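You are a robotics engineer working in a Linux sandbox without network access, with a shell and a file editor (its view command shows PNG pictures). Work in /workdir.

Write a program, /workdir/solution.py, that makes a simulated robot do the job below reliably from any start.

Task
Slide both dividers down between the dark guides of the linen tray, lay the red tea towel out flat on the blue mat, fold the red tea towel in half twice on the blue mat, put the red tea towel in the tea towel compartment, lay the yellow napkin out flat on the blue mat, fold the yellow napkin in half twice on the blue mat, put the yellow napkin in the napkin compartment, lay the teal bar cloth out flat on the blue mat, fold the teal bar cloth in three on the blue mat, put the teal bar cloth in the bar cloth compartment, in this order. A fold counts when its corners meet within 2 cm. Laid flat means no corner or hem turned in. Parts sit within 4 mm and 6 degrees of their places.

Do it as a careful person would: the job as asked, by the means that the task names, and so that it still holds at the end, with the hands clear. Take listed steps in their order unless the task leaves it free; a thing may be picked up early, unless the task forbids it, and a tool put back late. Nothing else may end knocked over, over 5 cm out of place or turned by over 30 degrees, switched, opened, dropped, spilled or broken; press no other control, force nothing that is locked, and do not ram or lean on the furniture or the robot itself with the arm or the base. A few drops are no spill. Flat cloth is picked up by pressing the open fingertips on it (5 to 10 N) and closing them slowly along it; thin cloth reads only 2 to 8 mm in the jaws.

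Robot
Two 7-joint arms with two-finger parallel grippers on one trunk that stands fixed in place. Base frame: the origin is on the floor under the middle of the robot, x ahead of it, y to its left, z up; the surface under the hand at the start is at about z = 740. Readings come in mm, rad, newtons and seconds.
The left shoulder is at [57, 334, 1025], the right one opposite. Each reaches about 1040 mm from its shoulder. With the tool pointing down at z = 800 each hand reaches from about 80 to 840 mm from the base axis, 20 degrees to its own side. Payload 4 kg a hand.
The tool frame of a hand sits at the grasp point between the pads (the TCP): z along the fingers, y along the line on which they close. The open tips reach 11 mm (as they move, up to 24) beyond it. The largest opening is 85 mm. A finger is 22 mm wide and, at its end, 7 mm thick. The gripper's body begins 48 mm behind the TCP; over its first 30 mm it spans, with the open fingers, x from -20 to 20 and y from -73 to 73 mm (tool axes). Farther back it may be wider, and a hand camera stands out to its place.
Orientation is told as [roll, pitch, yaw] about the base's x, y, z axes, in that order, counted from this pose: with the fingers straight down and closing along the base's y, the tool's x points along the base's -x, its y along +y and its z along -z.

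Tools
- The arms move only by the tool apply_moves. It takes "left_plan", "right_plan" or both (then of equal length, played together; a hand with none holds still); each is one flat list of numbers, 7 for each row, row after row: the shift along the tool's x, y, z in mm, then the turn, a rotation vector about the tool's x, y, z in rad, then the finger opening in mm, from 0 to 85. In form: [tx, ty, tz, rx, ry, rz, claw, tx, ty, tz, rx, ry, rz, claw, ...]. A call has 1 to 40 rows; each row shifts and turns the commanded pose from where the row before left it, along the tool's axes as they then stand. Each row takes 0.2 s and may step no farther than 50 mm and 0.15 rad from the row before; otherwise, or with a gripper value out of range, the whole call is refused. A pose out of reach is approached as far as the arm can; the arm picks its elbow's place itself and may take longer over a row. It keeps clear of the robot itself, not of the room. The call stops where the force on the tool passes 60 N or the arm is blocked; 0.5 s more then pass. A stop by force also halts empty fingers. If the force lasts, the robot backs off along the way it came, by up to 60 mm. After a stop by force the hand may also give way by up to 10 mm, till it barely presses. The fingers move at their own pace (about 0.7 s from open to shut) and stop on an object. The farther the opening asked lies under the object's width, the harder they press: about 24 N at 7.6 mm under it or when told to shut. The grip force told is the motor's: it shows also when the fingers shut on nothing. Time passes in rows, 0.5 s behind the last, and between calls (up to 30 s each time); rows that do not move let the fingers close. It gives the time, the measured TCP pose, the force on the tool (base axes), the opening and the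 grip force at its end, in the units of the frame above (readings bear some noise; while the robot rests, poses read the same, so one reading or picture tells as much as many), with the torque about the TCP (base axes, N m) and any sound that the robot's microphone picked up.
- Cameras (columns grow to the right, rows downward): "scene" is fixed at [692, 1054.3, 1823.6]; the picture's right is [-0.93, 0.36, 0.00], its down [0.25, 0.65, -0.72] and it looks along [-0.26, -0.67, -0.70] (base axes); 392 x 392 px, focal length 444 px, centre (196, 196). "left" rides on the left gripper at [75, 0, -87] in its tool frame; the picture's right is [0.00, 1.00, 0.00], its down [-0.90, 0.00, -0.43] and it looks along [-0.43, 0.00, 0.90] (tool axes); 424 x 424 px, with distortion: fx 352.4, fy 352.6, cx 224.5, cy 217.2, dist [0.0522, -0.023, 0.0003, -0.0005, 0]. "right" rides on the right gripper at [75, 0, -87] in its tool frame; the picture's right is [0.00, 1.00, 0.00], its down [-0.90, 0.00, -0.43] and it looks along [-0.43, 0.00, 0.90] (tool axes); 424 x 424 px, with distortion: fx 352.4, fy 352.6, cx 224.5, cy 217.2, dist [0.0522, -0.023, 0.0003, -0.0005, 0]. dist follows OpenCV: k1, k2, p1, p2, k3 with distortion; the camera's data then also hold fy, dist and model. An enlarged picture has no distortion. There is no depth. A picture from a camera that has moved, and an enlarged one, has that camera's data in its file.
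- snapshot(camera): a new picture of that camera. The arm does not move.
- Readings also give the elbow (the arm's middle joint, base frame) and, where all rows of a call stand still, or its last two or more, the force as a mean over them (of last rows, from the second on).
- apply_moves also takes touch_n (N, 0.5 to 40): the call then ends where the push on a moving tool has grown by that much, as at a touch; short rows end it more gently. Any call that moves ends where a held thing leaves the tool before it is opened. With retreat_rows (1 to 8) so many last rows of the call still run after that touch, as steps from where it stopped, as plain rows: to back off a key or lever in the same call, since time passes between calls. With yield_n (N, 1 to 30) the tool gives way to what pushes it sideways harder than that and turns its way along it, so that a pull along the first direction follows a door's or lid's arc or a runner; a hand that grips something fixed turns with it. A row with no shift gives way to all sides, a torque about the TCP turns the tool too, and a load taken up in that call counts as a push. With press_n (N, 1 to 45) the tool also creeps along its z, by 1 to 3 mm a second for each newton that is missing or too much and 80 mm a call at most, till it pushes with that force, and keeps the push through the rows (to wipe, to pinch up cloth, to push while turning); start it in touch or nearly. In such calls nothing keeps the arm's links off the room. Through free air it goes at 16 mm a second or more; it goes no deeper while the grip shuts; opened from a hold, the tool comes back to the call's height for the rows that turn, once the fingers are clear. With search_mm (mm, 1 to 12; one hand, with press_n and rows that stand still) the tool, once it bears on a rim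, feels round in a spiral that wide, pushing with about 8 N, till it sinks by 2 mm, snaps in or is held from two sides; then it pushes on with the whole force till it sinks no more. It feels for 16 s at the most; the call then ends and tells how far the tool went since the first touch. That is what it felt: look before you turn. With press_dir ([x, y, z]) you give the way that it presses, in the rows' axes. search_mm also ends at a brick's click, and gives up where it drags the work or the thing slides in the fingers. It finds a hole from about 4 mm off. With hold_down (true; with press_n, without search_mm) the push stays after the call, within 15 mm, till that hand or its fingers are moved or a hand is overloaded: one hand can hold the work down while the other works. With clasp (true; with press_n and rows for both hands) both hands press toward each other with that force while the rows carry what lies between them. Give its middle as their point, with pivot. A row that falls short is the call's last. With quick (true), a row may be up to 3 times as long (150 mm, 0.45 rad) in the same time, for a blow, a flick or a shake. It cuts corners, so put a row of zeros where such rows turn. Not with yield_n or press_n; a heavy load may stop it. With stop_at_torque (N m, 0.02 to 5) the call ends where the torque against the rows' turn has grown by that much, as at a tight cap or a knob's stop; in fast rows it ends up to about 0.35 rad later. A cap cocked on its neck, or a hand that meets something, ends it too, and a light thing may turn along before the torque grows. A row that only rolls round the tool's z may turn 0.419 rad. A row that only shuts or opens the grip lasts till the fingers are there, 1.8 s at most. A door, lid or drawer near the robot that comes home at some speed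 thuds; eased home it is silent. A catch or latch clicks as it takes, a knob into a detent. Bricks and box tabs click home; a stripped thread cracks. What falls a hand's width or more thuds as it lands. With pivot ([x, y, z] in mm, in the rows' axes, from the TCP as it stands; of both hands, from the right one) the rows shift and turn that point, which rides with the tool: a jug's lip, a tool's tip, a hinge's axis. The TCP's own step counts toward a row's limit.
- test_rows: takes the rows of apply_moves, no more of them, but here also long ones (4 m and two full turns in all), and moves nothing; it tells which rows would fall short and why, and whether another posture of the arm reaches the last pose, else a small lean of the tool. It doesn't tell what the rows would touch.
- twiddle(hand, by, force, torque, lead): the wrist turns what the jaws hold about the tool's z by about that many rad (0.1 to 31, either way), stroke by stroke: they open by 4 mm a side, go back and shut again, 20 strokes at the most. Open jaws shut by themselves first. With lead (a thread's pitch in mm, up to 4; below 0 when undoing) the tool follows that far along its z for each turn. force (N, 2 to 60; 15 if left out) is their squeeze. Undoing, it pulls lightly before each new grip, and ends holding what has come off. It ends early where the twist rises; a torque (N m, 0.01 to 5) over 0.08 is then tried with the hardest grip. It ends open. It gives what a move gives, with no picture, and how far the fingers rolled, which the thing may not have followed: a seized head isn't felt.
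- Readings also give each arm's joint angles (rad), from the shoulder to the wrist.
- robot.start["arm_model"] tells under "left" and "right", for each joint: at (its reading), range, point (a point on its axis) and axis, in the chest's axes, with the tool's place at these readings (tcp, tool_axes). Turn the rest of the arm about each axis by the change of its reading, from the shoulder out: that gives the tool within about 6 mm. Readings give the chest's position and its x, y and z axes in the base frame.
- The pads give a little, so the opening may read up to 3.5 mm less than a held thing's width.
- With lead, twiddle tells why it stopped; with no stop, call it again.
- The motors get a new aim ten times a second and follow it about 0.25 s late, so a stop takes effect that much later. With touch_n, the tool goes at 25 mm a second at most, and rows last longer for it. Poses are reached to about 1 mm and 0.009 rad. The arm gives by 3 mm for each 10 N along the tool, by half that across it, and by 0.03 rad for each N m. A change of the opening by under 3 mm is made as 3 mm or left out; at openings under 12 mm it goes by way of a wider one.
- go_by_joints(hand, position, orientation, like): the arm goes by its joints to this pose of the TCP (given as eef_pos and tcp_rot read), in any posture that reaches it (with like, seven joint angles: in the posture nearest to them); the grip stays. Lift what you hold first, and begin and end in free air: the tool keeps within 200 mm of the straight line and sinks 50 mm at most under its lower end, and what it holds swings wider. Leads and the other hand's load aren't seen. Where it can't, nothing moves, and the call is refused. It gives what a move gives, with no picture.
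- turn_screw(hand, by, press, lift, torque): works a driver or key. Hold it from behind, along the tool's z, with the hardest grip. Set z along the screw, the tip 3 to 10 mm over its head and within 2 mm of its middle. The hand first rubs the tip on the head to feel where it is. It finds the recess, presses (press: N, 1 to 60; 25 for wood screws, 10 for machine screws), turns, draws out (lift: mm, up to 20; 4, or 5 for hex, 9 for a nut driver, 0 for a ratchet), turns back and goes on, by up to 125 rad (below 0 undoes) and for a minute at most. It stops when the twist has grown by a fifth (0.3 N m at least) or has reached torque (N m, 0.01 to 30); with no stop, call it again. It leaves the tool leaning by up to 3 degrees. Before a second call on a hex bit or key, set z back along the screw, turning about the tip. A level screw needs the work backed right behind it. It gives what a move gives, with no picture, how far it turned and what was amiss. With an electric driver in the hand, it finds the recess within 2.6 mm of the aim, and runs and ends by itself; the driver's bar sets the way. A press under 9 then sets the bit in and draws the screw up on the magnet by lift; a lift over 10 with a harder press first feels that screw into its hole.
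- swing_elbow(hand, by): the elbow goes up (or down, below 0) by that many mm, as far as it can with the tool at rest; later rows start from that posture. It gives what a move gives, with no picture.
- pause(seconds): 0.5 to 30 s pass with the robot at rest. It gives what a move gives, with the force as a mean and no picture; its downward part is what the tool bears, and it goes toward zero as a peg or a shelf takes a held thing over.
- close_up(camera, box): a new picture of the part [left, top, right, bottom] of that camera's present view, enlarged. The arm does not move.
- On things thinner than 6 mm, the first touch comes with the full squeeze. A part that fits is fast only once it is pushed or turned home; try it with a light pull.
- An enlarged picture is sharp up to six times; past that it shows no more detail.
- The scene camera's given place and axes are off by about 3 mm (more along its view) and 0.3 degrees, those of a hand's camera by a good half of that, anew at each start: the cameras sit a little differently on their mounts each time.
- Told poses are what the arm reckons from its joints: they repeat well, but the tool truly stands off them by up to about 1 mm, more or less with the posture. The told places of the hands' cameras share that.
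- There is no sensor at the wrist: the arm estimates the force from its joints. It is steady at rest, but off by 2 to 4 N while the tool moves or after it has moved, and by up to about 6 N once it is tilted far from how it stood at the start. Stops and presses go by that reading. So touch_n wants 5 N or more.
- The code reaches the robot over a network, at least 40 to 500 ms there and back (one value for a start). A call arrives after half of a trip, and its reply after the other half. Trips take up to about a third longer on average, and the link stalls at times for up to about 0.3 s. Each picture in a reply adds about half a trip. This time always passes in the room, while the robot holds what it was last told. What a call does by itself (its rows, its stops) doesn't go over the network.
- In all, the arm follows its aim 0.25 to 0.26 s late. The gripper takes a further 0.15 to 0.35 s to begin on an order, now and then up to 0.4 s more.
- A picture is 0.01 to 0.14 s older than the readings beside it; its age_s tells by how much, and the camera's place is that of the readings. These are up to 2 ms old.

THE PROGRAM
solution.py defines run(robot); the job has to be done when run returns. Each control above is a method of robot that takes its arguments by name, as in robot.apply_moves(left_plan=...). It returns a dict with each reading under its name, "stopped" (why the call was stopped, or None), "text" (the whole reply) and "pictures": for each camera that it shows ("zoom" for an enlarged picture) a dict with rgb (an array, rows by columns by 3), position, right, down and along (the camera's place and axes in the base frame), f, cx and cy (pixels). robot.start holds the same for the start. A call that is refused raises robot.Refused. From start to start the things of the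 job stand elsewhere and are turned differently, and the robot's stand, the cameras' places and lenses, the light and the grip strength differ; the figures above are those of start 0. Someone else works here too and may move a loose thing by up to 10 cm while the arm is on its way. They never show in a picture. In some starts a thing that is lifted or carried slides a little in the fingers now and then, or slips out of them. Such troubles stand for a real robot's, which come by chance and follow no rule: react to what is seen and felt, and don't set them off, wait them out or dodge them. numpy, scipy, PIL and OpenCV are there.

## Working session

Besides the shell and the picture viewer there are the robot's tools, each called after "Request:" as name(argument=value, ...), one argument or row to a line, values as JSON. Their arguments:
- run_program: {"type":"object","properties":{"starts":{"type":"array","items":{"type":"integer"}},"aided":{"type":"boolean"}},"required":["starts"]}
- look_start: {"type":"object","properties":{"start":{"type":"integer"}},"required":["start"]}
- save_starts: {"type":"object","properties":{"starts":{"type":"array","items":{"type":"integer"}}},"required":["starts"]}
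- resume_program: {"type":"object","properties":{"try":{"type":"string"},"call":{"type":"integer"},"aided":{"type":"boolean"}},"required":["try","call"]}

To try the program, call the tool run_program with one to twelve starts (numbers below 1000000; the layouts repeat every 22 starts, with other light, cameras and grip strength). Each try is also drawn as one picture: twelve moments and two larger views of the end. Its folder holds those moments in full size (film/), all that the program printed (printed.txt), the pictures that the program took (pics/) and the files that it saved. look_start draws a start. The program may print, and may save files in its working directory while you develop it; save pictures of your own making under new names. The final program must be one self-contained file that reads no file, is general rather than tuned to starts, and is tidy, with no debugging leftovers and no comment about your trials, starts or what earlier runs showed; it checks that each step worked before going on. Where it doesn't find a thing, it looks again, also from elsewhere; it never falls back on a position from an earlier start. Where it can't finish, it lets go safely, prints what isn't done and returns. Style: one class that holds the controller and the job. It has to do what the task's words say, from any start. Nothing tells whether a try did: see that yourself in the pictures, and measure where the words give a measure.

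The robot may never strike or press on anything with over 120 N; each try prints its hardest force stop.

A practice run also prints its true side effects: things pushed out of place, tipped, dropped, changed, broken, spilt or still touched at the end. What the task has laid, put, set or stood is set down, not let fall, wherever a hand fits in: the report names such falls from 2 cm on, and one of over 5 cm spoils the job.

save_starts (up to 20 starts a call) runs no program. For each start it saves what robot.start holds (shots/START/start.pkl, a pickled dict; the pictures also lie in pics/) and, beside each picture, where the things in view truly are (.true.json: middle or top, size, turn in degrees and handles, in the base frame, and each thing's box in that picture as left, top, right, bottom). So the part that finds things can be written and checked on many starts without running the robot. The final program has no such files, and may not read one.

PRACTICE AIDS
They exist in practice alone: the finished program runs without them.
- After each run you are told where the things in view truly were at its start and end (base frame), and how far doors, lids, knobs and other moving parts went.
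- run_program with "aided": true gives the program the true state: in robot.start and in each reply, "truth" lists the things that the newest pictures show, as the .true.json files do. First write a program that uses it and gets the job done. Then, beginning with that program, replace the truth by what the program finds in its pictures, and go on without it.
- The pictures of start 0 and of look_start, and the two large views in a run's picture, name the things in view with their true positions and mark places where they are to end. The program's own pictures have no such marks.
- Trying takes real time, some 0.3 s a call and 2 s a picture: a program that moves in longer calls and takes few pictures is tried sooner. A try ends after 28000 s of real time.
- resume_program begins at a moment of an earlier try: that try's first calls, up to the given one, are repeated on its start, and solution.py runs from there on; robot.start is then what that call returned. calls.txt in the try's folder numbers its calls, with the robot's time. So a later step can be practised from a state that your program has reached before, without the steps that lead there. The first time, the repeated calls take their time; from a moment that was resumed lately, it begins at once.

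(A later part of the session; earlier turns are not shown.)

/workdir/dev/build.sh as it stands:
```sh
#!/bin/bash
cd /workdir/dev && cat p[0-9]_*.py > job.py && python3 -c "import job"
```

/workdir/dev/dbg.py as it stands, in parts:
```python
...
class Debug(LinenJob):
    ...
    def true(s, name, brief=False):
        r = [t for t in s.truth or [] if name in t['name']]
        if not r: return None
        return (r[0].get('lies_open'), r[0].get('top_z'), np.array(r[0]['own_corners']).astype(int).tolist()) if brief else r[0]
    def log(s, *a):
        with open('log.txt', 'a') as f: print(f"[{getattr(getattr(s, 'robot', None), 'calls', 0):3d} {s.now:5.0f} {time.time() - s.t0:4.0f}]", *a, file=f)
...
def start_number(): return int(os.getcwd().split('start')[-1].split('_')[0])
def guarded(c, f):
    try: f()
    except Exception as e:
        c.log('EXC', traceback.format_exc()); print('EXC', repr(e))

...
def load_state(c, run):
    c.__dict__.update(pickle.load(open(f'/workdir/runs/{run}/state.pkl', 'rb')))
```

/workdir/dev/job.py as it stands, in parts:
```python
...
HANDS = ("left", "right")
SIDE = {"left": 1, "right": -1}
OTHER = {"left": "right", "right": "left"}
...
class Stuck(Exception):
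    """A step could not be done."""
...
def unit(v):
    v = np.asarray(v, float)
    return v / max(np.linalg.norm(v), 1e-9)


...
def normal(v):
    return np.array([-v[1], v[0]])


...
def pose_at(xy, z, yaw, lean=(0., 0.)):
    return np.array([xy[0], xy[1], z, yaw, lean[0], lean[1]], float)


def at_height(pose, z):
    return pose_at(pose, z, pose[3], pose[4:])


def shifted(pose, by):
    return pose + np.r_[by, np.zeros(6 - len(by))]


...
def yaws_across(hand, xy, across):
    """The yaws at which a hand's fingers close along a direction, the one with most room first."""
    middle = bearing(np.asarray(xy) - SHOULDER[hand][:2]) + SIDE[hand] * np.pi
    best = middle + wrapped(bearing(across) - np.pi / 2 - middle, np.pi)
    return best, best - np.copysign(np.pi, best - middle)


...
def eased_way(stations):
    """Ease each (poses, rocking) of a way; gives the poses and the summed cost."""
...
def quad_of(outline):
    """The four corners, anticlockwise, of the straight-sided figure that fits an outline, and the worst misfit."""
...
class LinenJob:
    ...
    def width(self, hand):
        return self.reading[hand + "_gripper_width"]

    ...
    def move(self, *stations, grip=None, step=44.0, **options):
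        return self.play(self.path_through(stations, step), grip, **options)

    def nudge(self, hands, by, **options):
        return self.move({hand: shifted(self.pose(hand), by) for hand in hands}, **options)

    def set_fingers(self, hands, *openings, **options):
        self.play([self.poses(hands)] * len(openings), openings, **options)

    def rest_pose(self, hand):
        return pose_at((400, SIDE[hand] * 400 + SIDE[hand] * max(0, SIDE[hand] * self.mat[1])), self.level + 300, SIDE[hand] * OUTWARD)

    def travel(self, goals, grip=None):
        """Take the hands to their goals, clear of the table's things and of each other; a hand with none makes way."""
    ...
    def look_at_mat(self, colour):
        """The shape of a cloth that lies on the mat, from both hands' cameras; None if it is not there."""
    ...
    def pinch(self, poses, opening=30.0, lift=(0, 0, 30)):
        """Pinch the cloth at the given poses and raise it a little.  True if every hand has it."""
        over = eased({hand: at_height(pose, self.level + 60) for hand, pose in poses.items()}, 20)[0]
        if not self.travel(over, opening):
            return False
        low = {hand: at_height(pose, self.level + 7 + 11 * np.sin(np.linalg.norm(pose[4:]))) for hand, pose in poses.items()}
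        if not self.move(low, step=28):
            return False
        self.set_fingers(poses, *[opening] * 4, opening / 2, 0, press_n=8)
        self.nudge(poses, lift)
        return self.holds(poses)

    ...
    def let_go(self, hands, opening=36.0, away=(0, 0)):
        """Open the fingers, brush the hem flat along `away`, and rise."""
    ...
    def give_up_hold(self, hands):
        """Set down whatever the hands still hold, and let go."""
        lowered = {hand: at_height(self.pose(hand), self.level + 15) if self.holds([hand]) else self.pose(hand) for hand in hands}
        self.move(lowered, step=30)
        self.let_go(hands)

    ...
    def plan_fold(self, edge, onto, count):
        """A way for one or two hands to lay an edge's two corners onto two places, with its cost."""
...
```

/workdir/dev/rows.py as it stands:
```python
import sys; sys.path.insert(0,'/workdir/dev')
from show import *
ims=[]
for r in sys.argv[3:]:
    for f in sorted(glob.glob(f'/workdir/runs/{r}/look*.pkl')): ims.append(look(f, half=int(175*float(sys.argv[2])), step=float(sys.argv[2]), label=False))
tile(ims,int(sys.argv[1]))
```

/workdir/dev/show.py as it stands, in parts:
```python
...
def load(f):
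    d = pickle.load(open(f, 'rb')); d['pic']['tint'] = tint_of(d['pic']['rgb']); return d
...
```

View /workdir/dev/v.png

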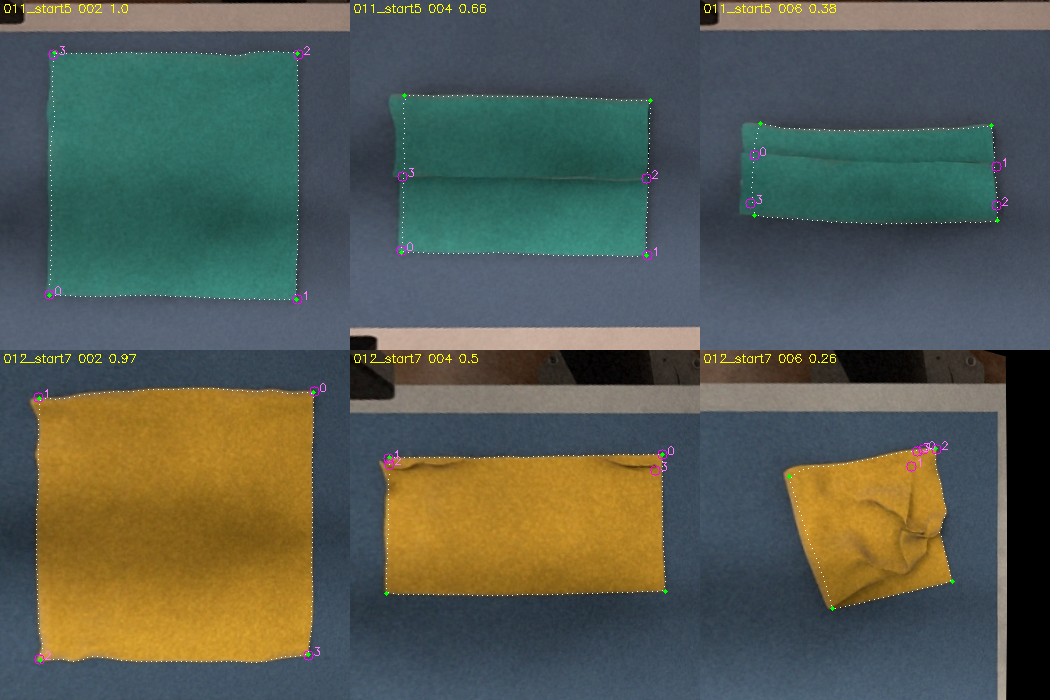

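```bash
cd /workdir; sed -n '/fold1/,$p' runs/012_start7/log.txt | cut -c1-200 | grep -v RES; grep -A9 "> fold_over" runs/011_start5/log.txt | cut -c1-200
```

```text
[ 13   198   46] > fold [[ 352.17  137.41]
 [ 355.96 -134.7 ]
 [ 492.8  -138.13]
 [ 490.47  140.29]] [0. 1.] 1 1
[ 13   198   46] > fold_over {left: [ 424.23 -122.42  742.      3.15    0.      0.  ]} [-0.01  1.  ]
[ 14   201   48]     . apply 7  l[ 491   90 1096] w85.2 F[-1.4  0.6 -0.7] r[ 401 -440 1066] w85.2 F[-1.5 -3.   0.9]
[ 14   201   48] > pinch {left: [ 424.23 -122.42  742.      3.15    0.      0.  ]} 30 [-0.13 12.   20.  ]
[ 15   205   50]     . apply 13  l[ 425 -122  827] w30.0 F[-0.9  0.   0.8] r[ 400 -440 1066] w29.7 F[-1.6 -2.8  1.4]
[ 16   206   52]     . apply 2  l[ 424 -123  774] w30.0 F[-1.   0.2  1. ]
[ 17   209   60]     . apply 6 {'press_n': 8} l[ 425 -122  768] w2.1 F[-0.5 -0.1  7.8]
[ 18   209   62]     . apply 1  l[ 424 -111  784] w2.1 F[-0.7  0.  -1.3]
[ 18   209   62] < pinch True
[ 19   212   72]     . apply 12  l[421 115 774] w2.1 F[-0.2 -0.4  1.6]
[ 20   214   77]     . apply 1  l[421 115 774] w36.0 F[-0.1 -0.3  0.6]
[ 21   215   80]     . apply 5  l[421 146 834] w36.0 F[ 0.1 -1.  -0.8]
[ 21   215   80] < fold_over True
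[ 21   215   80] < fold True
[ 21   215   80] > look_at_mat yellow
[ 22   219   83]     . apply 13  l[ 491   89 1097] w84.9 F[-0.7  0.5 -1. ] r[ 490 -169 1097] w85.2 F[-2.2 -0.5  1.1]
[ 24   219   84]   T (0.26, 778.0, [[348, 126, 743], [365, 114, 751], [348, 139, 747], [350, 120, 745]])
[ 24   219   84]   Q [[346, 137], [372, -11], [508, 36], [481, 152]] sides [136. 151. 143. 119.] misfit 4.4 blunt [1.9 5.7 1.1 0.7] [None, np.float64(7.0), np.float64(3.5), np.float64(6.0)]
[  3   108    3] > fold_over {left: [296.28  78.96 742.     1.56   0.     0.  ], right: [ 297.49 -139.03  742.     -1.58    0.     -0.  ]} [ 1.   -0.01]
[  3   108    3] > pinch {left: [296.28  78.96 742.     1.56   0.     0.  ], right: [ 297.49 -139.03  742.     -1.58    0.     -0.  ]} 30 [12.   -0.12 20.  ]
[  4   114    7]     . apply 25  l[296  80 828] w30.4 F[ 0.5 -0.1  1.6] r[ 297 -138  826] w30.4 F[-0.8  0.5  0.4]
[  5   115    8]     . apply 2  l[297  79 773] w30.4 F[0.7 1.1 2.5] r[ 298 -139  773] w30.4 F[-1.5  0.4 -0.7]
[  6   123   29]     . apply 6 {'press_n': 8} l[297  78 770] w5.9 F[1.2 2.4 7.4] r[ 298 -139  770] w6.5 F[-0.7  1.9  8.2]
[  7   124   32]     . apply 1  l[308  79 788] w5.6 F[-0.6  3.2  0.5] r[ 310 -139  787] w5.9 F[-1.3  1.1 -0.2]
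[  7   124   32] < pinch True
[  8   126   38]     . apply 7  l[424  78 775] w5.6 F[-3.8  1.2  5.9] r[ 421 -140  775] w6.5 F[-2.   0.3  3.2]
[  9   128   44]     . apply 1  l[424  78 776] w35.6 F[-2.   2.6  1.5] r[ 421 -141  774] w36.3 F[-0.8  0.4  0.3]
[ 10   130   48]     . apply 5  l[453  78 834] w35.6 F[-0.3  3.1 -1.1] r[ 450 -141  835] w36.3 F[-2.1  0.7 -0.3]
--
[ 13   135   54] > fold_over {right: [ 528.55 -141.3   742.     -1.59    0.      0.  ], left: [532.21  74.46 742.     1.55   0.     0.  ]} [-1.    0.02]
[ 13   135   54] > pinch {right: [ 528.55 -141.3   742.     -1.59    0.      0.  ], left: [532.21  74.46 742.     1.55   0.     0.  ]} 30 [-12.     0.27  20.  ]
[ 14   142   59]     . apply 25  l[532  74 826] w29.4 F[-0.6  1.3  0.7] r[ 528 -141  825] w30.1 F[-0.5  1.   1. ]
[ 15   143   61]     . apply 2  l[533  75 774] w29.4 F[-0.4  3.6  2. ] r[ 529 -141  774] w30.1 F[-1.3  0.8 -0.2]
[ 16   150   90]     . apply 6 {'press_n': 8} l[533  74 770] w5.9 F[-1.5  2.6  8. ] r[ 530 -141  771] w7.1 F[-2.   0.6  8.1]
[ 17   152   95]     . apply 1  l[520  75 787] w5.9 F[0.5 1.8 1. ] r[ 517 -142  787] w4.0 F[-1.2  1.1 -0.5]
[ 17   152   95] < pinch True
[ 18   154  104]     . apply 7  l[415  78 778] w6.5 F[2.3 2.9 7.8] r[ 411 -138  780] w4.0 F[1.5 2.3 8.8]
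[ 19   156  119]     . apply 1  l[414  77 781] w35.6 F[-1.3  2.7  2.6] r[ 411 -138  782] w35.6 F[-1.4  1.   1. ]
[ 20   158  128]     . apply 5  l[384  79 835] w36.0 F[-0.4  0.8 -0.9] r[ 380 -138  836] w36.0 F[-0.4  0.6 -0.8]
```

View /workdir/runs/012_start7/film.png

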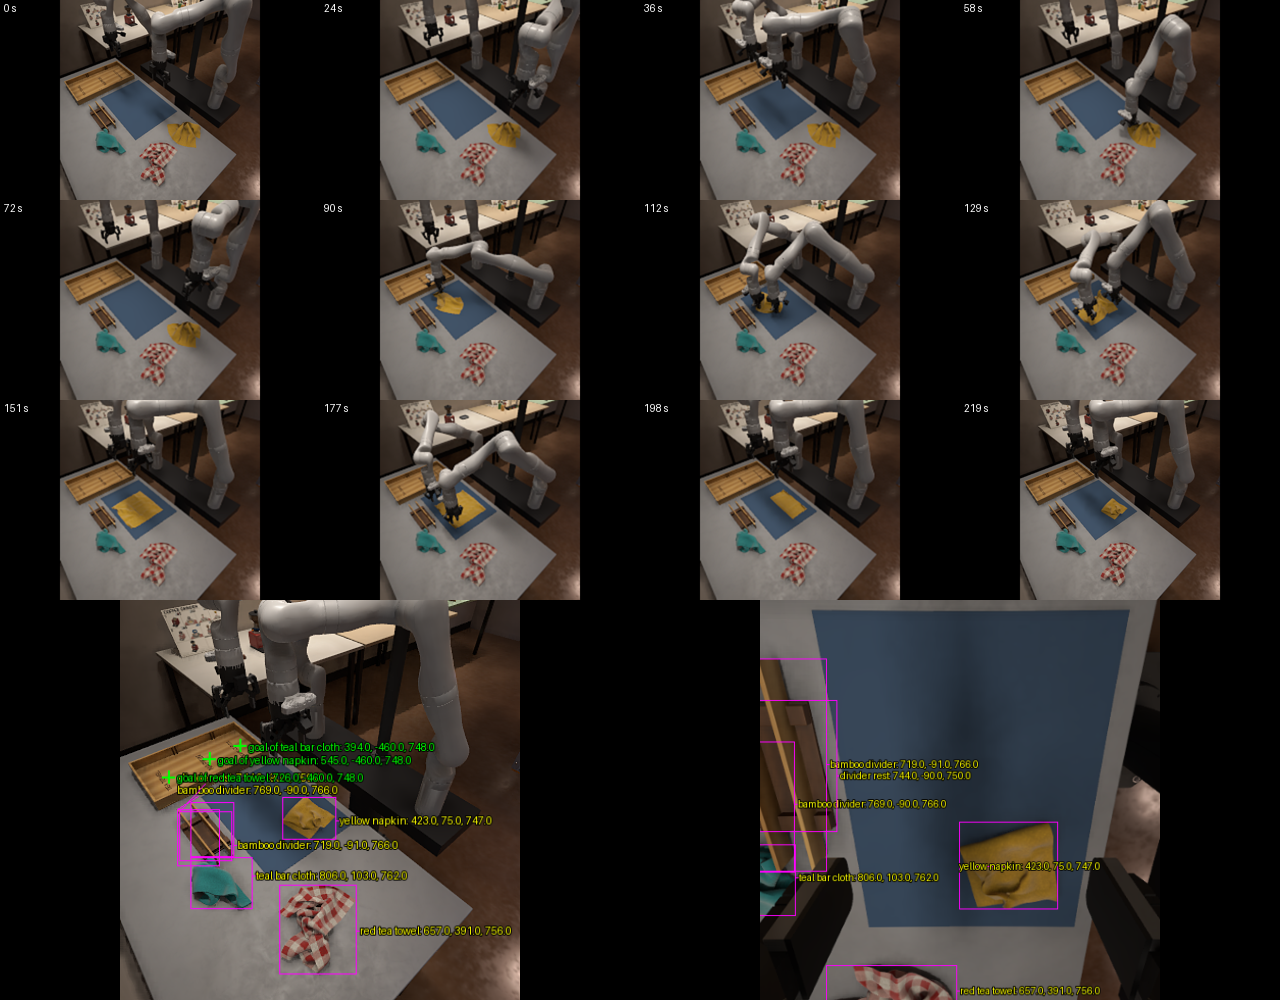

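```bash
cd /workdir; tail -26 runs/012_start7/calls.txt | head -16; grep -A9 "> fold_over" runs/012_start7/log.txt | head -10 | cut -c1-200; python3 - <<'E'
import pickle
d=pickle.load(open('/workdir/shots/0/start.pkl','rb')); print(d.keys()); print({k:(v if k!='rgb' else v.shape) for k,v in d['pictures']['scene'].items()})
E
```

```text
80 169.3 s snapshot
81 169.5 s snapshot
82 170.3 s apply_moves
83 170.3 s snapshot
84 170.5 s snapshot
85 176.5 s apply_moves
86 177.5 s apply_moves
87 185.1 s apply_moves
88 186.0 s apply_moves
89 189.1 s apply_moves
90 190.5 s apply_moves
91 192.1 s apply_moves
92 197.6 s apply_moves
93 197.7 s snapshot
94 197.8 s snapshot
95 200.8 s apply_moves
[  3   170    2] > fold_over {right: [ 613.   -124.11  742.     -1.58    0.      0.  ], left: [614.71 121.83 742.     1.56   0.     0.  ]} [-1.    0.01]
[  3   170    2] > pinch {right: [ 613.   -124.11  742.     -1.58    0.      0.  ], left: [614.71 121.83 742.     1.56   0.     0.  ]} 30 [-12.     0.09  20.  ]
[  4   176    6]     . apply 25  l[614 122 826] w30.0 F[ 1.1 -0.4  0.8] r[ 612 -123  826] w30.3 F[ 0.3 -2.9  1. ]
[  5   178    7]     . apply 2  l[615 122 774] w30.0 F[0.4 1.  1. ] r[ 613 -124  774] w30.3 F[-0.1 -0.4  1.7]
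[  6   185   23]     . apply 6 {'press_n': 8} l[616 122 768] w2.1 F[-2.3  0.9  7.7] r[ 614 -124  767] w2.4 F[-1.4 -1.5  8.7]
[  7   186   25]     . apply 1  l[604 123 783] w2.1 F[-0.4  0.   0.4] r[ 600 -124  784] w2.1 F[-0.8 -1.   2.4]
[  7   186   25] < pinch True
[  8   189   34]     . apply 12  l[380 124 773] w2.1 F[ 0.3 -0.8  1. ] r[ 384 -122  773] w2.1 F[-0.2 -2.1  2.6]
[  9   190   37]     . apply 1  l[380 124 774] w36.0 F[ 0.2 -1.   1.1] r[ 384 -122  774] w36.0 F[-0.3 -2.7  2.4]
[ 10   192   40]     . apply 5  l[350 124 833] w36.0 F[ 0.  -0.8 -2.2] r[ 355 -121  834] w36.0 F[ 0.3 -1.   0.7]
dict_keys(['stopped', 'text', 'time_s', 'left_eef_pos', 'left_tcp_rot', 'left_force', 'left_moment', 'left_gripper_width', 'left_grasp_force', 'left_joint angles', 'left_elbow', 'right_eef_pos', 'right_tcp_rot', 'right_force', 'right_moment', 'right_gripper_width', 'right_grasp_force', 'right_joint angles', 'right_elbow', 'chest position', 'chest axes', 'pictures', 'arm_model'])
{'position': array([ 692. , 1054.3, 1823.6]), 'right': array([-0.9346,  0.3558,  0.    ]), 'down': array([ 0.2478,  0.6507, -0.7177]), 'along': array([-0.2554, -0.6708, -0.6963]), 'f': 444.3, 'cx': 196.0, 'cy': 196.0, 'age_s': 0.027, 'rgb': (392, 392, 3)}
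```

```bash
cd /workdir; cat >> dev/dbg.py <<'E'

def peek(c, tag, cams):
    import cv2
    ims = []
    for cam in cams:
        r = c.robot.snapshot(camera=cam); ims.append(cv2.resize(r['pictures'][cam]['rgb'], (424, 424)))
    c.npeek = getattr(c, 'npeek', 0) + 1
    im = np.clip(np.vstack(ims) * 1.3, 0, 255).astype(np.uint8); cv2.putText(im, tag, (5, 20), 0, .7, (255, 255, 255), 2)
    cv2.imwrite(f'peek{c.npeek:02d}.png', im[..., ::-1])
E
cat > dev/peeks.py <<'E'
import sys, glob, cv2, numpy as np
fs = sorted(glob.glob(f'/workdir/runs/{sys.argv[1]}/peek*.png')); cols = int(sys.argv[2]); sc = float(sys.argv[3]) if len(sys.argv) > 3 else 0.7
ims = [cv2.resize(cv2.imread(f), None, fx=sc, fy=sc, interpolation=cv2.INTER_AREA) for f in fs]; ims += [ims[0] * 0] * (-len(ims) % cols)
cv2.imwrite('/workdir/dev/v.png', np.vstack([np.hstack(ims[k:k + cols]) for k in range(0, len(ims), cols)]))
E
cat > solution.py <<'E'
import sys; sys.path.insert(0, '/workdir/dev')
from dbg import *
def run(robot):
    n = start_number(); c = Debug(robot); load_state(c, f'008_start{n}')
    colour = 'yellow'
    def look(tag):
        s = c.look_at_mat(colour); T = c.true(colour); c.log('RES', tag, T['own_corners'], T['top_z']); return quad_of(s['outline'])[0]
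    def go():
        q = look('start')
        forth = np.array([0, 1.]); k = np.argmin((q + np.roll(q, -1, 0)) @ forth)
        edge, onto = q[[k, (k + 1) % 4]], q[[k - 1, (k + 2) % 4]]
        way, cost = c.plan_fold(edge, onto, 1); h = list(way[0])[0]; o = OTHER[h]
        c.travel({o: c.rest_pose(o)})
        def pk(tag): peek(c, tag, [h]); c.log('PK', tag, c.true(colour, True), c.width(h))
        c.travel(way[1], 30); c.move({h: at_height(way[0][h], c.level + 7)}); pk('down')
        c.set_fingers([h], 30, 30, 30, 30, 15, 0, press_n=8); pk('shut')
        c.nudge([h], [0, 12, 20]); pk('lift')
        c.move(way[2], step=25); pk('a')
        c.move(way[3], step=25); pk('b')
        c.move(way[4], step=25); pk('end')
        c.set_fingers([h], 36); pk('open')
        c.nudge([h], [0, 0, 45]); pk('up')
        q = look('fold2')
    guarded(c, go)
E
```

```text
(no output)
```

Request:
resume_program(
  try="012_start7",
  call=94,
  aided=true,
)

```text
start 7: the program ran to its end; ended at 226 s after 24 calls; force stops 0; side effects: none; picture: runs/013_start7/film.png
truly, at the start (base frame, mm): bamboo divider middle [719.0, -91.0, 766.0], turned -89.0 degrees; bamboo divider middle [769.0, -90.0, 766.0], turned -89.0 degrees; red tea towel middle [657.0, 391.0, 756.0], its own corners [[744.0, 446.0, 741.0], [776.0, 400.0, 747.0], [711.0, 297.0, 741.0], [520.0, 414.0, 741.0]], 26% lying open; blue mat top [490.0, -40.0, 742.0], turned -90.0 degrees; tea towel compartment top [726.0, -460.0, 748.0], turned -90.0 degrees; yellow napkin middle [386.0, 358.0, 754.0], its own corners [[361.0, 448.0, 741.0], [349.0, 323.0, 742.0], [443.0, 237.0, 741.0], [426.0, 473.0, 741.0]], 37% lying open; napkin compartment top [545.0, -460.0, 748.0],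 turned -90.0 degrees; teal bar cloth middle [806.0, 103.0, 762.0], its own corners [[868.0, 118.0, 743.0], [797.0, 29.0, 744.0], [870.0, 92.0, 747.0], [753.0, 225.0, 744.0]], 26% lying open; bar cloth compartment top [394.0, -460.0, 748.0], turned -90.0 degrees; bamboo linen tray middle [575.0, -460.0, 764.0], turned -90.0 degrees; divider rest middle [744.0, -90.0, 750.0], turned -89.0 degrees
truly, at the end (base frame, mm): bamboo divider middle [719.0, -91.0, 766.0], turned -89.0 degrees; bamboo divider middle [769.0, -90.0, 766.0], turned -89.0 degrees; red tea towel middle [657.0, 391.0, 756.0], its own corners [[744.0, 446.0, 741.0], [776.0, 400.0, 747.0], [711.0, 297.0, 741.0], [520.0, 414.0, 741.0]], 26% lying open; blue mat top [490.0, -40.0, 742.0], turned -90.0 degrees; tea towel compartment top [726.0, -460.0, 748.0], turned -90.0 degrees; yellow napkin middle [420.0, 57.0, 748.0], its own corners [[349.0, 135.0, 743.0], [338.0, -14.0, 748.0], [416.0, 116.0, 744.0], [365.0, 130.0, 759.0]], 33% lying open; napkin compartment top [545.0, -460.0, 748.0], turned -90.0 degrees; teal bar cloth middle [806.0, 103.0, 762.0], its own corners [[868.0, 118.0, 743.0], [797.0, 29.0, 744.0], [870.0, 92.0, 747.0], [753.0, 225.0, 744.0]], 26% lying open; bar cloth compartment top [394.0, -460.0, 748.0], turned -90.0 degrees; divider rest middle [744.0, -90.0, 750.0], turned -89.0 degrees
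```

```bash
cd /workdir; grep -E "RES|PK|EXC" runs/013_start7/log.txt | cut -c1-200; python3 dev/peeks.py 013_start7 4 0.75
```

```text
[  3   199    3] RES start [[352.0, 138.0, 743.0], [356.0, -136.0, 743.0], [362.0, -135.0, 757.0], [368.0, 131.0, 759.0]] 759.0
[  7   207   10] PK down (0.5, 760.0, [[352, 138, 743], [356, -136, 743], [362, -135, 757], [368, 131, 760]]) 30.0
[  9   214   31] PK shut (0.47, 779.0, [[355, 128, 743], [362, -149, 747], [369, -141, 776], [371, 120, 759]]) 2.4
[ 11   215   35] PK lift (0.48, 789.0, [[355, 128, 743], [361, -149, 743], [365, -124, 789], [371, 120, 759]]) 2.1
[ 13   217   39] PK a (0.43, 851.0, [[355, 128, 743], [364, -148, 743], [367, -31, 848], [371, 120, 759]]) 2.1
[ 15   218   44] PK b (0.35, 847.0, [[355, 128, 743], [332, -53, 750], [420, 68, 817], [371, 120, 759]]) 2.1
[ 17   220   51] PK end (0.32, 776.0, [[349, 135, 743], [342, -17, 744], [417, 117, 744], [365, 130, 759]]) 2.4
[ 19   221   57] PK open (0.33, 774.0, [[349, 135, 743], [338, -14, 748], [416, 115, 744], [365, 130, 759]]) 36.3
[ 21   222   61] PK up (0.33, 774.0, [[349, 135, 743], [338, -14, 748], [416, 116, 744], [365, 130, 759]]) 36.3
[ 24   226   65] RES fold2 [[349.0, 135.0, 743.0], [338.0, -14.0, 748.0], [416.0, 116.0, 744.0], [365.0, 130.0, 759.0]] 774.0
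```

View /workdir/dev/v.png

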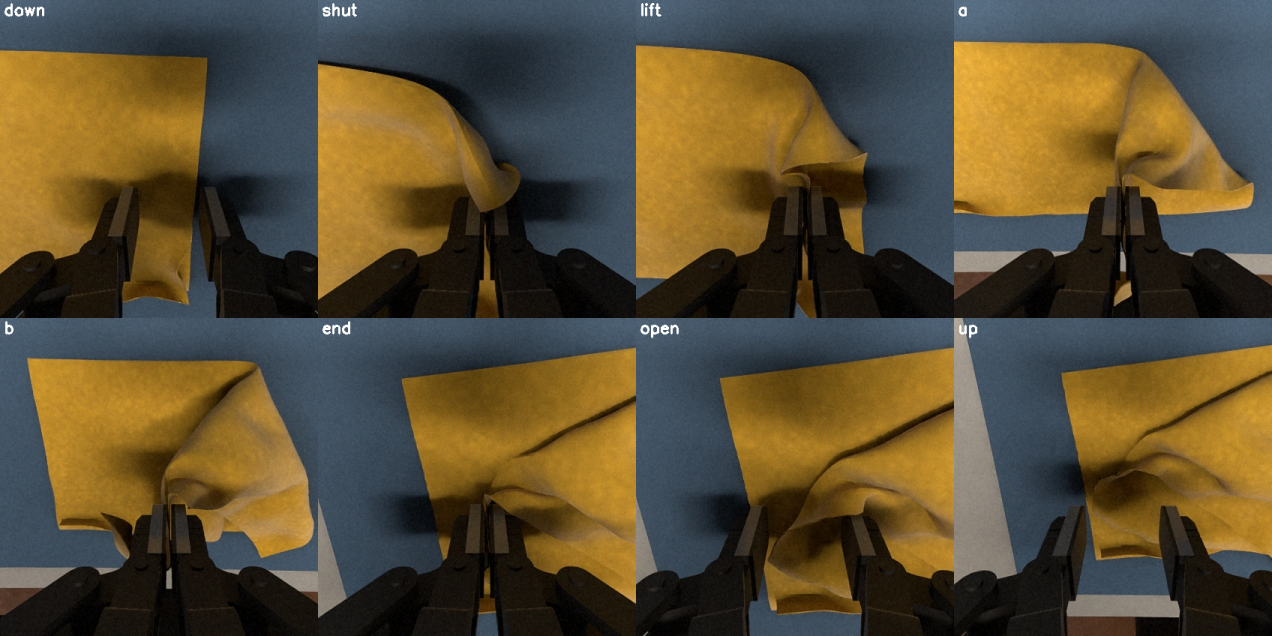

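```bash
cd /workdir; cat > solution.py <<'E'
import sys; sys.path.insert(0, '/workdir/dev')
from dbg import *
def run(robot):
    n = start_number(); c = Debug(robot); load_state(c, f'008_start{n}')
    colour = 'yellow'
    def look(tag):
        s = c.look_at_mat(colour); T = c.true(colour); c.log('RES', tag, T['own_corners'], T['top_z']); return quad_of(s['outline'])[0]
    def test(q, h, inset, opening, along, slow, tilt=0, press=8):
        forth = np.array([0, -SIDE[h]]); k = np.argmin((q + np.roll(q, -1, 0)) @ forth)
        edge = q[[k, (k + 1) % 4]]; forth = normal(unit(edge[1] - edge[0]))
        spot = edge.mean(0) + inset * forth
        yaw = yaws_across(h, spot, normal(forth) if along else forth)[0]
        p = pose_at(spot, c.level, yaw, -tilt * forth)
        tag = f'{inset} {opening} {"al" if along else "ac"} {"slow" if slow else ""} {tilt}'
        c.travel({h: at_height(p, c.level + 60)}, opening); c.move({h: at_height(p, c.level + 8)})
        rows = list(np.arange(opening - 4, 12, -4.)) if slow else [opening / 2]
        c.set_fingers([h], *[opening] * 4, *rows, 0, press_n=press); w0 = c.width(h)
        c.nudge([h], np.r_[12 * forth, 20]); c.nudge([h], np.r_[20 * forth, 35]); peek(c, tag, [h]); c.log('PK', tag, c.true(colour, True), w0, c.width(h))
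        c.move({h: shifted(p, [0, 0, 8])}, step=25); c.let_go([h])
    def go():
        q = look('start'); test(q, 'right', 26, 30, False, False); test(q, 'left', 12, 30, True, False)
        q = look('1'); test(q, 'left', 26, 30, False, True); test(q, 'right', 12, 30, True, True)
        q = look('2'); test(q, 'right', 14, 30, False, True, 0.1); test(q, 'left', 20, 42, False, True)
        q = look('3')
    guarded(c, go)
E
```

```text
(no output)
```

Request:
resume_program(
  try="012_start7",
  call=94,
  aided=true,
)

```text
start 7: the program ran to its end; ended at 302 s after 66 calls; force stops 0; side effects: none; picture: runs/014_start7/film.png
truly, at the start (base frame, mm): bamboo divider middle [719.0, -91.0, 766.0], turned -89.0 degrees; bamboo divider middle [769.0, -90.0, 766.0], turned -89.0 degrees; red tea towel middle [657.0, 391.0, 756.0], its own corners [[744.0, 446.0, 741.0], [776.0, 400.0, 747.0], [711.0, 297.0, 741.0], [520.0, 414.0, 741.0]], 26% lying open; blue mat top [490.0, -40.0, 742.0], turned -90.0 degrees; tea towel compartment top [726.0, -460.0, 748.0], turned -90.0 degrees; yellow napkin middle [386.0, 358.0, 754.0], its own corners [[361.0, 448.0, 741.0], [349.0, 323.0, 742.0], [443.0, 237.0, 741.0], [426.0, 473.0, 741.0]], 37% lying open; napkin compartment top [545.0, -460.0, 748.0], turned -90.0 degrees; teal bar cloth middle [806.0, 103.0, 762.0], its own corners [[868.0, 118.0, 743.0], [797.0, 29.0, 744.0], [870.0, 92.0, 747.0], [753.0, 225.0, 744.0]], 26% lying open; bar cloth compartment top [394.0, -460.0, 748.0], turned -90.0 degrees; bamboo linen tray middle [575.0, -460.0, 764.0], turned -90.0 degrees; divider rest middle [744.0, -90.0, 750.0], turned -89.0 degrees
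truly, at the end (base frame, mm): bamboo divider middle [719.0, -91.0, 766.0], turned -89.0 degrees; bamboo divider middle [769.0, -90.0, 766.0], turned -89.0 degrees; red tea towel middle [657.0, 391.0, 756.0], its own corners [[744.0, 446.0, 741.0], [776.0, 400.0, 747.0], [711.0, 297.0, 741.0], [520.0, 414.0, 741.0]], 26% lying open; blue mat top [490.0, -40.0, 742.0], turned -90.0 degrees; tea towel compartment top [726.0, -460.0, 748.0], turned -90.0 degrees; yellow napkin middle [419.0, 23.0, 745.0], its own corners [[366.0, 163.0, 743.0], [358.0, -112.0, 743.0], [365.0, -112.0, 756.0], [379.0, 153.0, 768.0]], 47% lying open; napkin compartment top [545.0, -460.0, 748.0], turned -90.0 degrees; teal bar cloth middle [806.0, 103.0, 762.0], its own corners [[868.0, 118.0, 743.0], [797.0, 29.0, 744.0], [870.0, 92.0, 747.0], [753.0, 225.0, 744.0]], 26% lying open; bar cloth compartment top [394.0, -460.0, 748.0], turned -90.0 degrees; divider rest middle [744.0, -90.0, 750.0], turned -89.0 degrees
```

```bash
cd /workdir; grep -E "RES|PK|EXC" runs/014_start7/log.txt | cut -c1-200; python3 dev/rows.py 4 1.1 014_start7; cp dev/v.png dev/v2.png; python3 dev/peeks.py 014_start7 6 0.55; python3 -c "
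import cv2,numpy as np
a=cv2.imread('/workdir/dev/v.png');b=cv2.imread('/workdir/dev/v2.png');b=cv2.resize(b,(a.shape[1],b.shape[0]*a.shape[1]//b.shape[1]));cv2.imwrite('/workdir/dev/v.png',np.vstack([a,b]))"
```

```text
[  3   199    3] RES start [[352.0, 138.0, 743.0], [356.0, -136.0, 743.0], [362.0, -135.0, 757.0], [368.0, 131.0, 759.0]] 759.0
[  9   212   28] PK 26 30 ac  0 (0.5, 760.0, [[352, 139, 743], [356, -135, 743], [362, -134, 758], [368, 132, 759]]) 0.0 0.0
[ 18   228   51] PK 12 30 al  0 (0.41, 807.0, [[415, 116, 743], [357, -135, 743], [362, -134, 757], [404, 109, 759]]) 2.1 2.1
[ 24   237   66] RES 1 [[366.0, 145.0, 743.0], [356.0, -133.0, 743.0], [362.0, -132.0, 757.0], [375.0, 135.0, 758.0]] 760.0
[ 30   246   83] PK 26 30 ac slow 0 (0.4, 826.0, [[378, 123, 790], [358, -123, 743], [364, -122, 758], [386, 94, 826]]) 2.1 1.5
[ 39   262  111] PK 12 30 al slow 0 (0.45, 809.0, [[360, 150, 743], [367, -126, 743], [405, -116, 775], [369, 141, 762]]) 1.5 1.5
[ 45   272  124] RES 2 [[360.0, 150.0, 743.0], [362.0, -127.0, 743.0], [369.0, -126.0, 754.0], [369.0, 141.0, 762.0]] 762.0
[ 51   281  144] PK 14 30 ac slow 0.1 (0.46, 811.0, [[360, 150, 743], [367, -126, 743], [379, -114, 787], [369, 141, 762]]) 1.5 1.5
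[ 60   295  178] PK 20 42 ac slow 0 (0.41, 823.0, [[380, 128, 785], [359, -114, 743], [366, -114, 756], [394, 98, 823]]) 6.0 2.7
[ 66   302  190] RES 3 [[366.0, 163.0, 743.0], [358.0, -112.0, 743.0], [365.0, -112.0, 756.0], [379.0, 153.0, 768.0]] 768.0
```

View /workdir/dev/v.png

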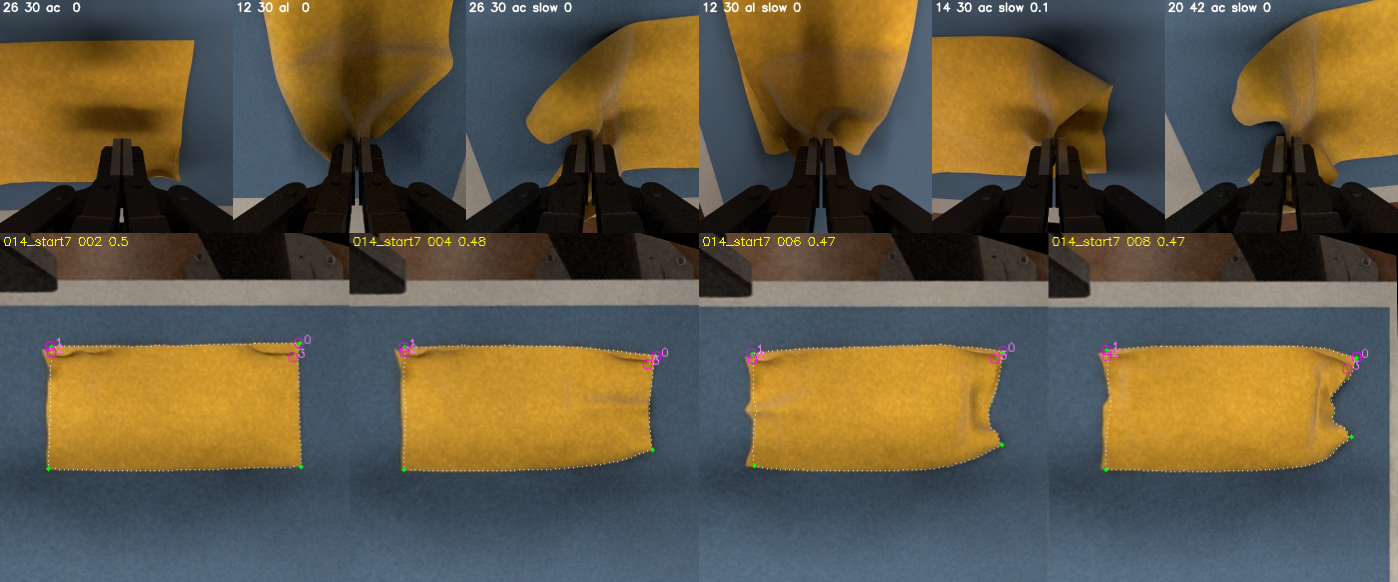

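```bash
cd /workdir; grep -B1 -A1 "press_n" runs/014_start7/log.txt | cut -c1-250; grep -B1 -A1 "press_n" runs/013_start7/log.txt | cut -c1-250
```

```text
[  5   204    7]     . apply 2  r[ 426 -111  775] w30.3 F[ 1.9 -2.2  3. ]
[  6   211   24]     . apply 6 {'press_n': 8} r[ 427 -111  767] w0.0 F[-0.5 -2.3  7. ]
[  7   212   26]     . apply 1  r[426 -99 785] w0.0 F[-1.7 -2.6  0.1]
--
[ 14   223   37]     . apply 2  l[421 127 775] w30.0 F[-0.5 -0.8  0.7]
[ 15   226   46]     . apply 6 {'press_n': 8} l[422 126 769] w2.1 F[-2.1 -0.5  8.2]
[ 16   227   48]     . apply 1  l[422 115 785] w2.1 F[-1.1  0.3 -0.8]
--
[ 26   242   69]     . apply 2  l[421 112 774] w30.0 F[-1.1 -0.1  1. ]
[ 27   245   78]     . apply 9 {'press_n': 8} l[422 111 768] w2.1 F[ 0.3 -0.3  7.8]
[ 28   246   80]     . apply 1  l[420 100 785] w1.5 F[ 0.7 -0.6 -0.5]
--
[ 35   257   97]     . apply 2  r[ 425 -120  774] w30.3 F[-1.   0.7  0.2]
[ 36   261  106]     . apply 9 {'press_n': 8} r[ 425 -119  768] w1.5 F[ 0.2 -0.6  7.4]
[ 37   262  108]     . apply 1  r[ 425 -108  785] w1.5 F[ 0.3 -1.2  2.1]
--
[ 47   276  128]     . apply 2  r[ 426 -114  775] w29.7 F[-1.4 -0.7 -1.2]
[ 48   280  138]     . apply 9 {'press_n': 8} r[ 427 -112  768] w1.5 F[-0.2 -1.7  7.9]
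[ 49   280  141]     . apply 1  r[ 426 -100  784] w1.5 F[-0.3  0.2  0.7]
--
[ 56   289  157]     . apply 2  l[417 120 774] w42.3 F[-0.8 -0.6  0.9]
[ 57   293  170]     . apply 12 {'press_n': 8} l[418 118 771] w6.0 F[-1.9 -1.6 10.2]
[ 58   294  173]     . apply 1  l[415 108 787] w2.7 F[-0.8 -0.6 -1. ]
[  7   207   10] PK down (0.5, 760.0, [[352, 138, 743], [356, -136, 743], [362, -135, 757], [368, 131, 760]]) 30.0
[  8   214   30]     . apply 6 {'press_n': 8} l[ 426 -124  768] w2.4 F[-2.2  1.1  8. ]
[  9   214   31] PK shut (0.47, 779.0, [[355, 128, 743], [362, -149, 747], [369, -141, 776], [371, 120, 759]]) 2.4
```

```bash
cd /workdir; cat > dev/p4_fold.py <<'E'
    # ------------------------------------------------------------------ folding

    SIDE_INSET, BACK, OPEN, BRUSH, LOW, TILT, APEX = 14, 20, 30, 0, 12, 0.0, 0.75

    def plan_fold(self, edge, onto, count):
        """A way for one or two hands to lay an edge's two corners onto two places, with its cost."""
        along, forth = unit(edge[1] - edge[0]), unit(onto.mean(0) - edge.mean(0))
        insets = self.SIDE_INSET * np.array([along, -along])
        starts, ends = edge + insets + (self.OPEN / 2 - 1) * forth, onto + insets - self.BACK * forth
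        if count == 1:
            starts, ends = starts.mean(0, keepdims=True), ends.mean(0, keepdims=True)
        height = self.APEX * (np.linalg.norm(onto.mean(0) - edge.mean(0)) / 2 - 25)
        keys = ((0, 0, 20, 0), (0, 60, 20, 0), (0.35, height, 1, 0), (0.65, height, 1, 0.5), (1, self.LOW, 4, 1))
        options = []
        for hands in itertools.permutations(HANDS, count):
            for yaws in itertools.product(*(yaws_across(hand, start, forth) for hand, start in zip(hands, starts))):
                options.append(eased_way([({hand: pose_at(start + share * (end - start), self.level + z, yaw, tilt * self.TILT * forth)
                                            for hand, start, end, yaw in zip(hands, starts, ends, yaws)}, rocking)
                                          for share, z, rocking, tilt in keys]))
        return min(options, key=lambda option: option[1])

    def fold_over(self, way, forth):
        hands = list(way[0])
        if len(hands) == 1:
            self.travel({OTHER[hands[0]]: self.rest_pose(OTHER[hands[0]])})
        if self.pinch(way[0], self.OPEN, np.r_[12 * forth, 20]) and self.move(*way[2:], step=25):
            self.let_go(hands, 36, self.BRUSH * forth)
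            return True
        self.give_up_hold(hands)
        return False

    def fold(self, quad, forth, share=1.0, count=2):
        """Fold the edge that lies against `forth` over, by a share of the way to the opposite edge."""
        k = np.argmin((quad + np.roll(quad, -1, 0)) @ forth)
        edge, opposite = quad[[k, (k + 1) % 4]], quad[[k - 1, (k + 2) % 4]]
        onto = edge + share * (opposite - edge)
        way, cost = self.plan_fold(edge, onto, count)
        self.note = (edge, onto, cost)
        if cost == np.inf:
            raise Stuck("no way to fold")
        return self.fold_over(way, unit(onto.mean(0) - edge.mean(0)))

E
sed -i 's/opening \/ 2, 0, press_n=8)/opening \/ 2, 0, press_n=10)/' dev/p3_cloth.py; dev/build.sh; cat > /tmp/t.py <<'E'
import sys; sys.path.insert(0,'/workdir/dev')
from job import *
import time
np.set_printoptions(precision=2, suppress=True, linewidth=200)
class R: start={}
c=LinenJob(R)
for name,(W,L),room in (('towel A2',(137,412),30),('towel B1',(273,412),30),('nap A2',(137,275),95),('nap B1',(275,275),95)):
  for mx in (390,490):
    for my in (-140,10,110,210):
      out=[]
      cy=np.clip(0,my-room,my+room)
      for xo in ((-68,68) if W<200 else (0,)):
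        for s in (1,-1):
          edge=np.array([[mx+xo-W/2,cy-s*L/2],[mx+xo+W/2,cy-s*L/2]]); onto=edge+[0,s*L]
          way,cost=c.plan_fold(edge,onto,2)
          near=min(way[0],key=lambda h:way[0][h][0])
          out.append(f'x{xo:+d} dir{s:+d} {near[0]} {cost:5.2f}')
      print(name,mx,my,' | '.join(out))
E
time python3 /tmp/t.py
```

```text
towel A2 390 -140 x-68 dir+1 l  0.07 | x-68 dir-1 l  0.07 | x+68 dir+1 l  0.14 | x+68 dir-1 l  0.14
towel A2 390 10 x-68 dir+1 l  0.08 | x-68 dir-1 r  0.08 | x+68 dir+1 l  0.12 | x+68 dir-1 r  0.12
towel A2 390 110 x-68 dir+1 r  0.07 | x-68 dir-1 r  0.07 | x+68 dir+1 r  0.14 | x+68 dir-1 r  0.13
towel A2 390 210 x-68 dir+1 r  0.09 | x-68 dir-1 r  0.99 | x+68 dir+1 r  0.35 | x+68 dir-1 l   inf
towel A2 490 -140 x-68 dir+1 l  0.11 | x-68 dir-1 l  0.11 | x+68 dir+1 l  1.27 | x+68 dir-1 l  0.55
towel A2 490 10 x-68 dir+1 l  0.10 | x-68 dir-1 r  0.10 | x+68 dir+1 l  0.55 | x+68 dir-1 r  0.55
towel A2 490 110 x-68 dir+1 r  0.10 | x-68 dir-1 r  0.10 | x+68 dir+1 r  0.53 | x+68 dir-1 r  0.50
towel A2 490 210 x-68 dir+1 r  0.25 | x-68 dir-1 l   inf | x+68 dir+1 r  1.03 | x+68 dir-1 l   inf
towel B1 390 -140 x+0 dir+1 l  0.00 | x+0 dir-1 l  0.00
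towel B1 390 10 x+0 dir+1 l  0.00 | x+0 dir-1 r  0.00
towel B1 390 110 x+0 dir+1 r  0.00 | x+0 dir-1 r  0.00
towel B1 390 210 x+0 dir+1 r  0.02 | x+0 dir-1 r  0.96
towel B1 490 -140 x+0 dir+1 l  0.00 | x+0 dir-1 l  0.00
towel B1 490 10 x+0 dir+1 l  0.04 | x+0 dir-1 r  0.04
towel B1 490 110 x+0 dir+1 r  0.00 | x+0 dir-1 r  0.00
towel B1 490 210 x+0 dir+1 r  0.14 | x+0 dir-1 l   inf
nap A2 390 -140 x-68 dir+1 l  0.06 | x-68 dir-1 l  0.06 | x+68 dir+1 l  0.12 | x+68 dir-1 r  0.12
nap A2 390 10 x-68 dir+1 l  0.06 | x-68 dir-1 r  0.06 | x+68 dir+1 l  0.12 | x+68 dir-1 r  0.12
nap A2 390 110 x-68 dir+1 l  0.06 | x-68 dir-1 l  0.06 | x+68 dir+1 l  0.12 | x+68 dir-1 r  0.12
nap A2 390 210 x-68 dir+1 r  0.07 | x-68 dir-1 r  0.06 | x+68 dir+1 r  0.13 | x+68 dir-1 r  0.12
nap A2 490 -140 x-68 dir+1 l  0.09 | x-68 dir-1 r  0.09 | x+68 dir+1 l  0.44 | x+68 dir-1 l  0.47
nap A2 490 10 x-68 dir+1 l  0.09 | x-68 dir-1 r  0.09 | x+68 dir+1 l  0.44 | x+68 dir-1 r  0.44
nap A2 490 110 x-68 dir+1 l  0.09 | x-68 dir-1 r  0.09 | x+68 dir+1 l  0.45 | x+68 dir-1 r  0.44
nap A2 490 210 x-68 dir+1 r  0.10 | x-68 dir-1 r  0.10 | x+68 dir+1 r  0.61 | x+68 dir-1 r  0.50
nap B1 390 -140 x+0 dir+1 l  0.00 | x+0 dir-1 l  0.00
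nap B1 390 10 x+0 dir+1 l  0.00 | x+0 dir-1 l  0.00
nap B1 390 110 x+0 dir+1 l  0.00 | x+0 dir-1 l  0.00
nap B1 390 210 x+0 dir+1 r  0.00 | x+0 dir-1 r  0.00
nap B1 490 -140 x+0 dir+1 l  0.00 | x+0 dir-1 l  0.00
nap B1 490 10 x+0 dir+1 l  0.00 | x+0 dir-1 r  0.00
nap B1 490 110 x+0 dir+1 r  0.00 | x+0 dir-1 r  0.00
nap B1 490 210 x+0 dir+1 r  0.00 | x+0 dir-1 r  0.00
real	0m14.068s
user	0m14.143s
sys	0m0.048s
```

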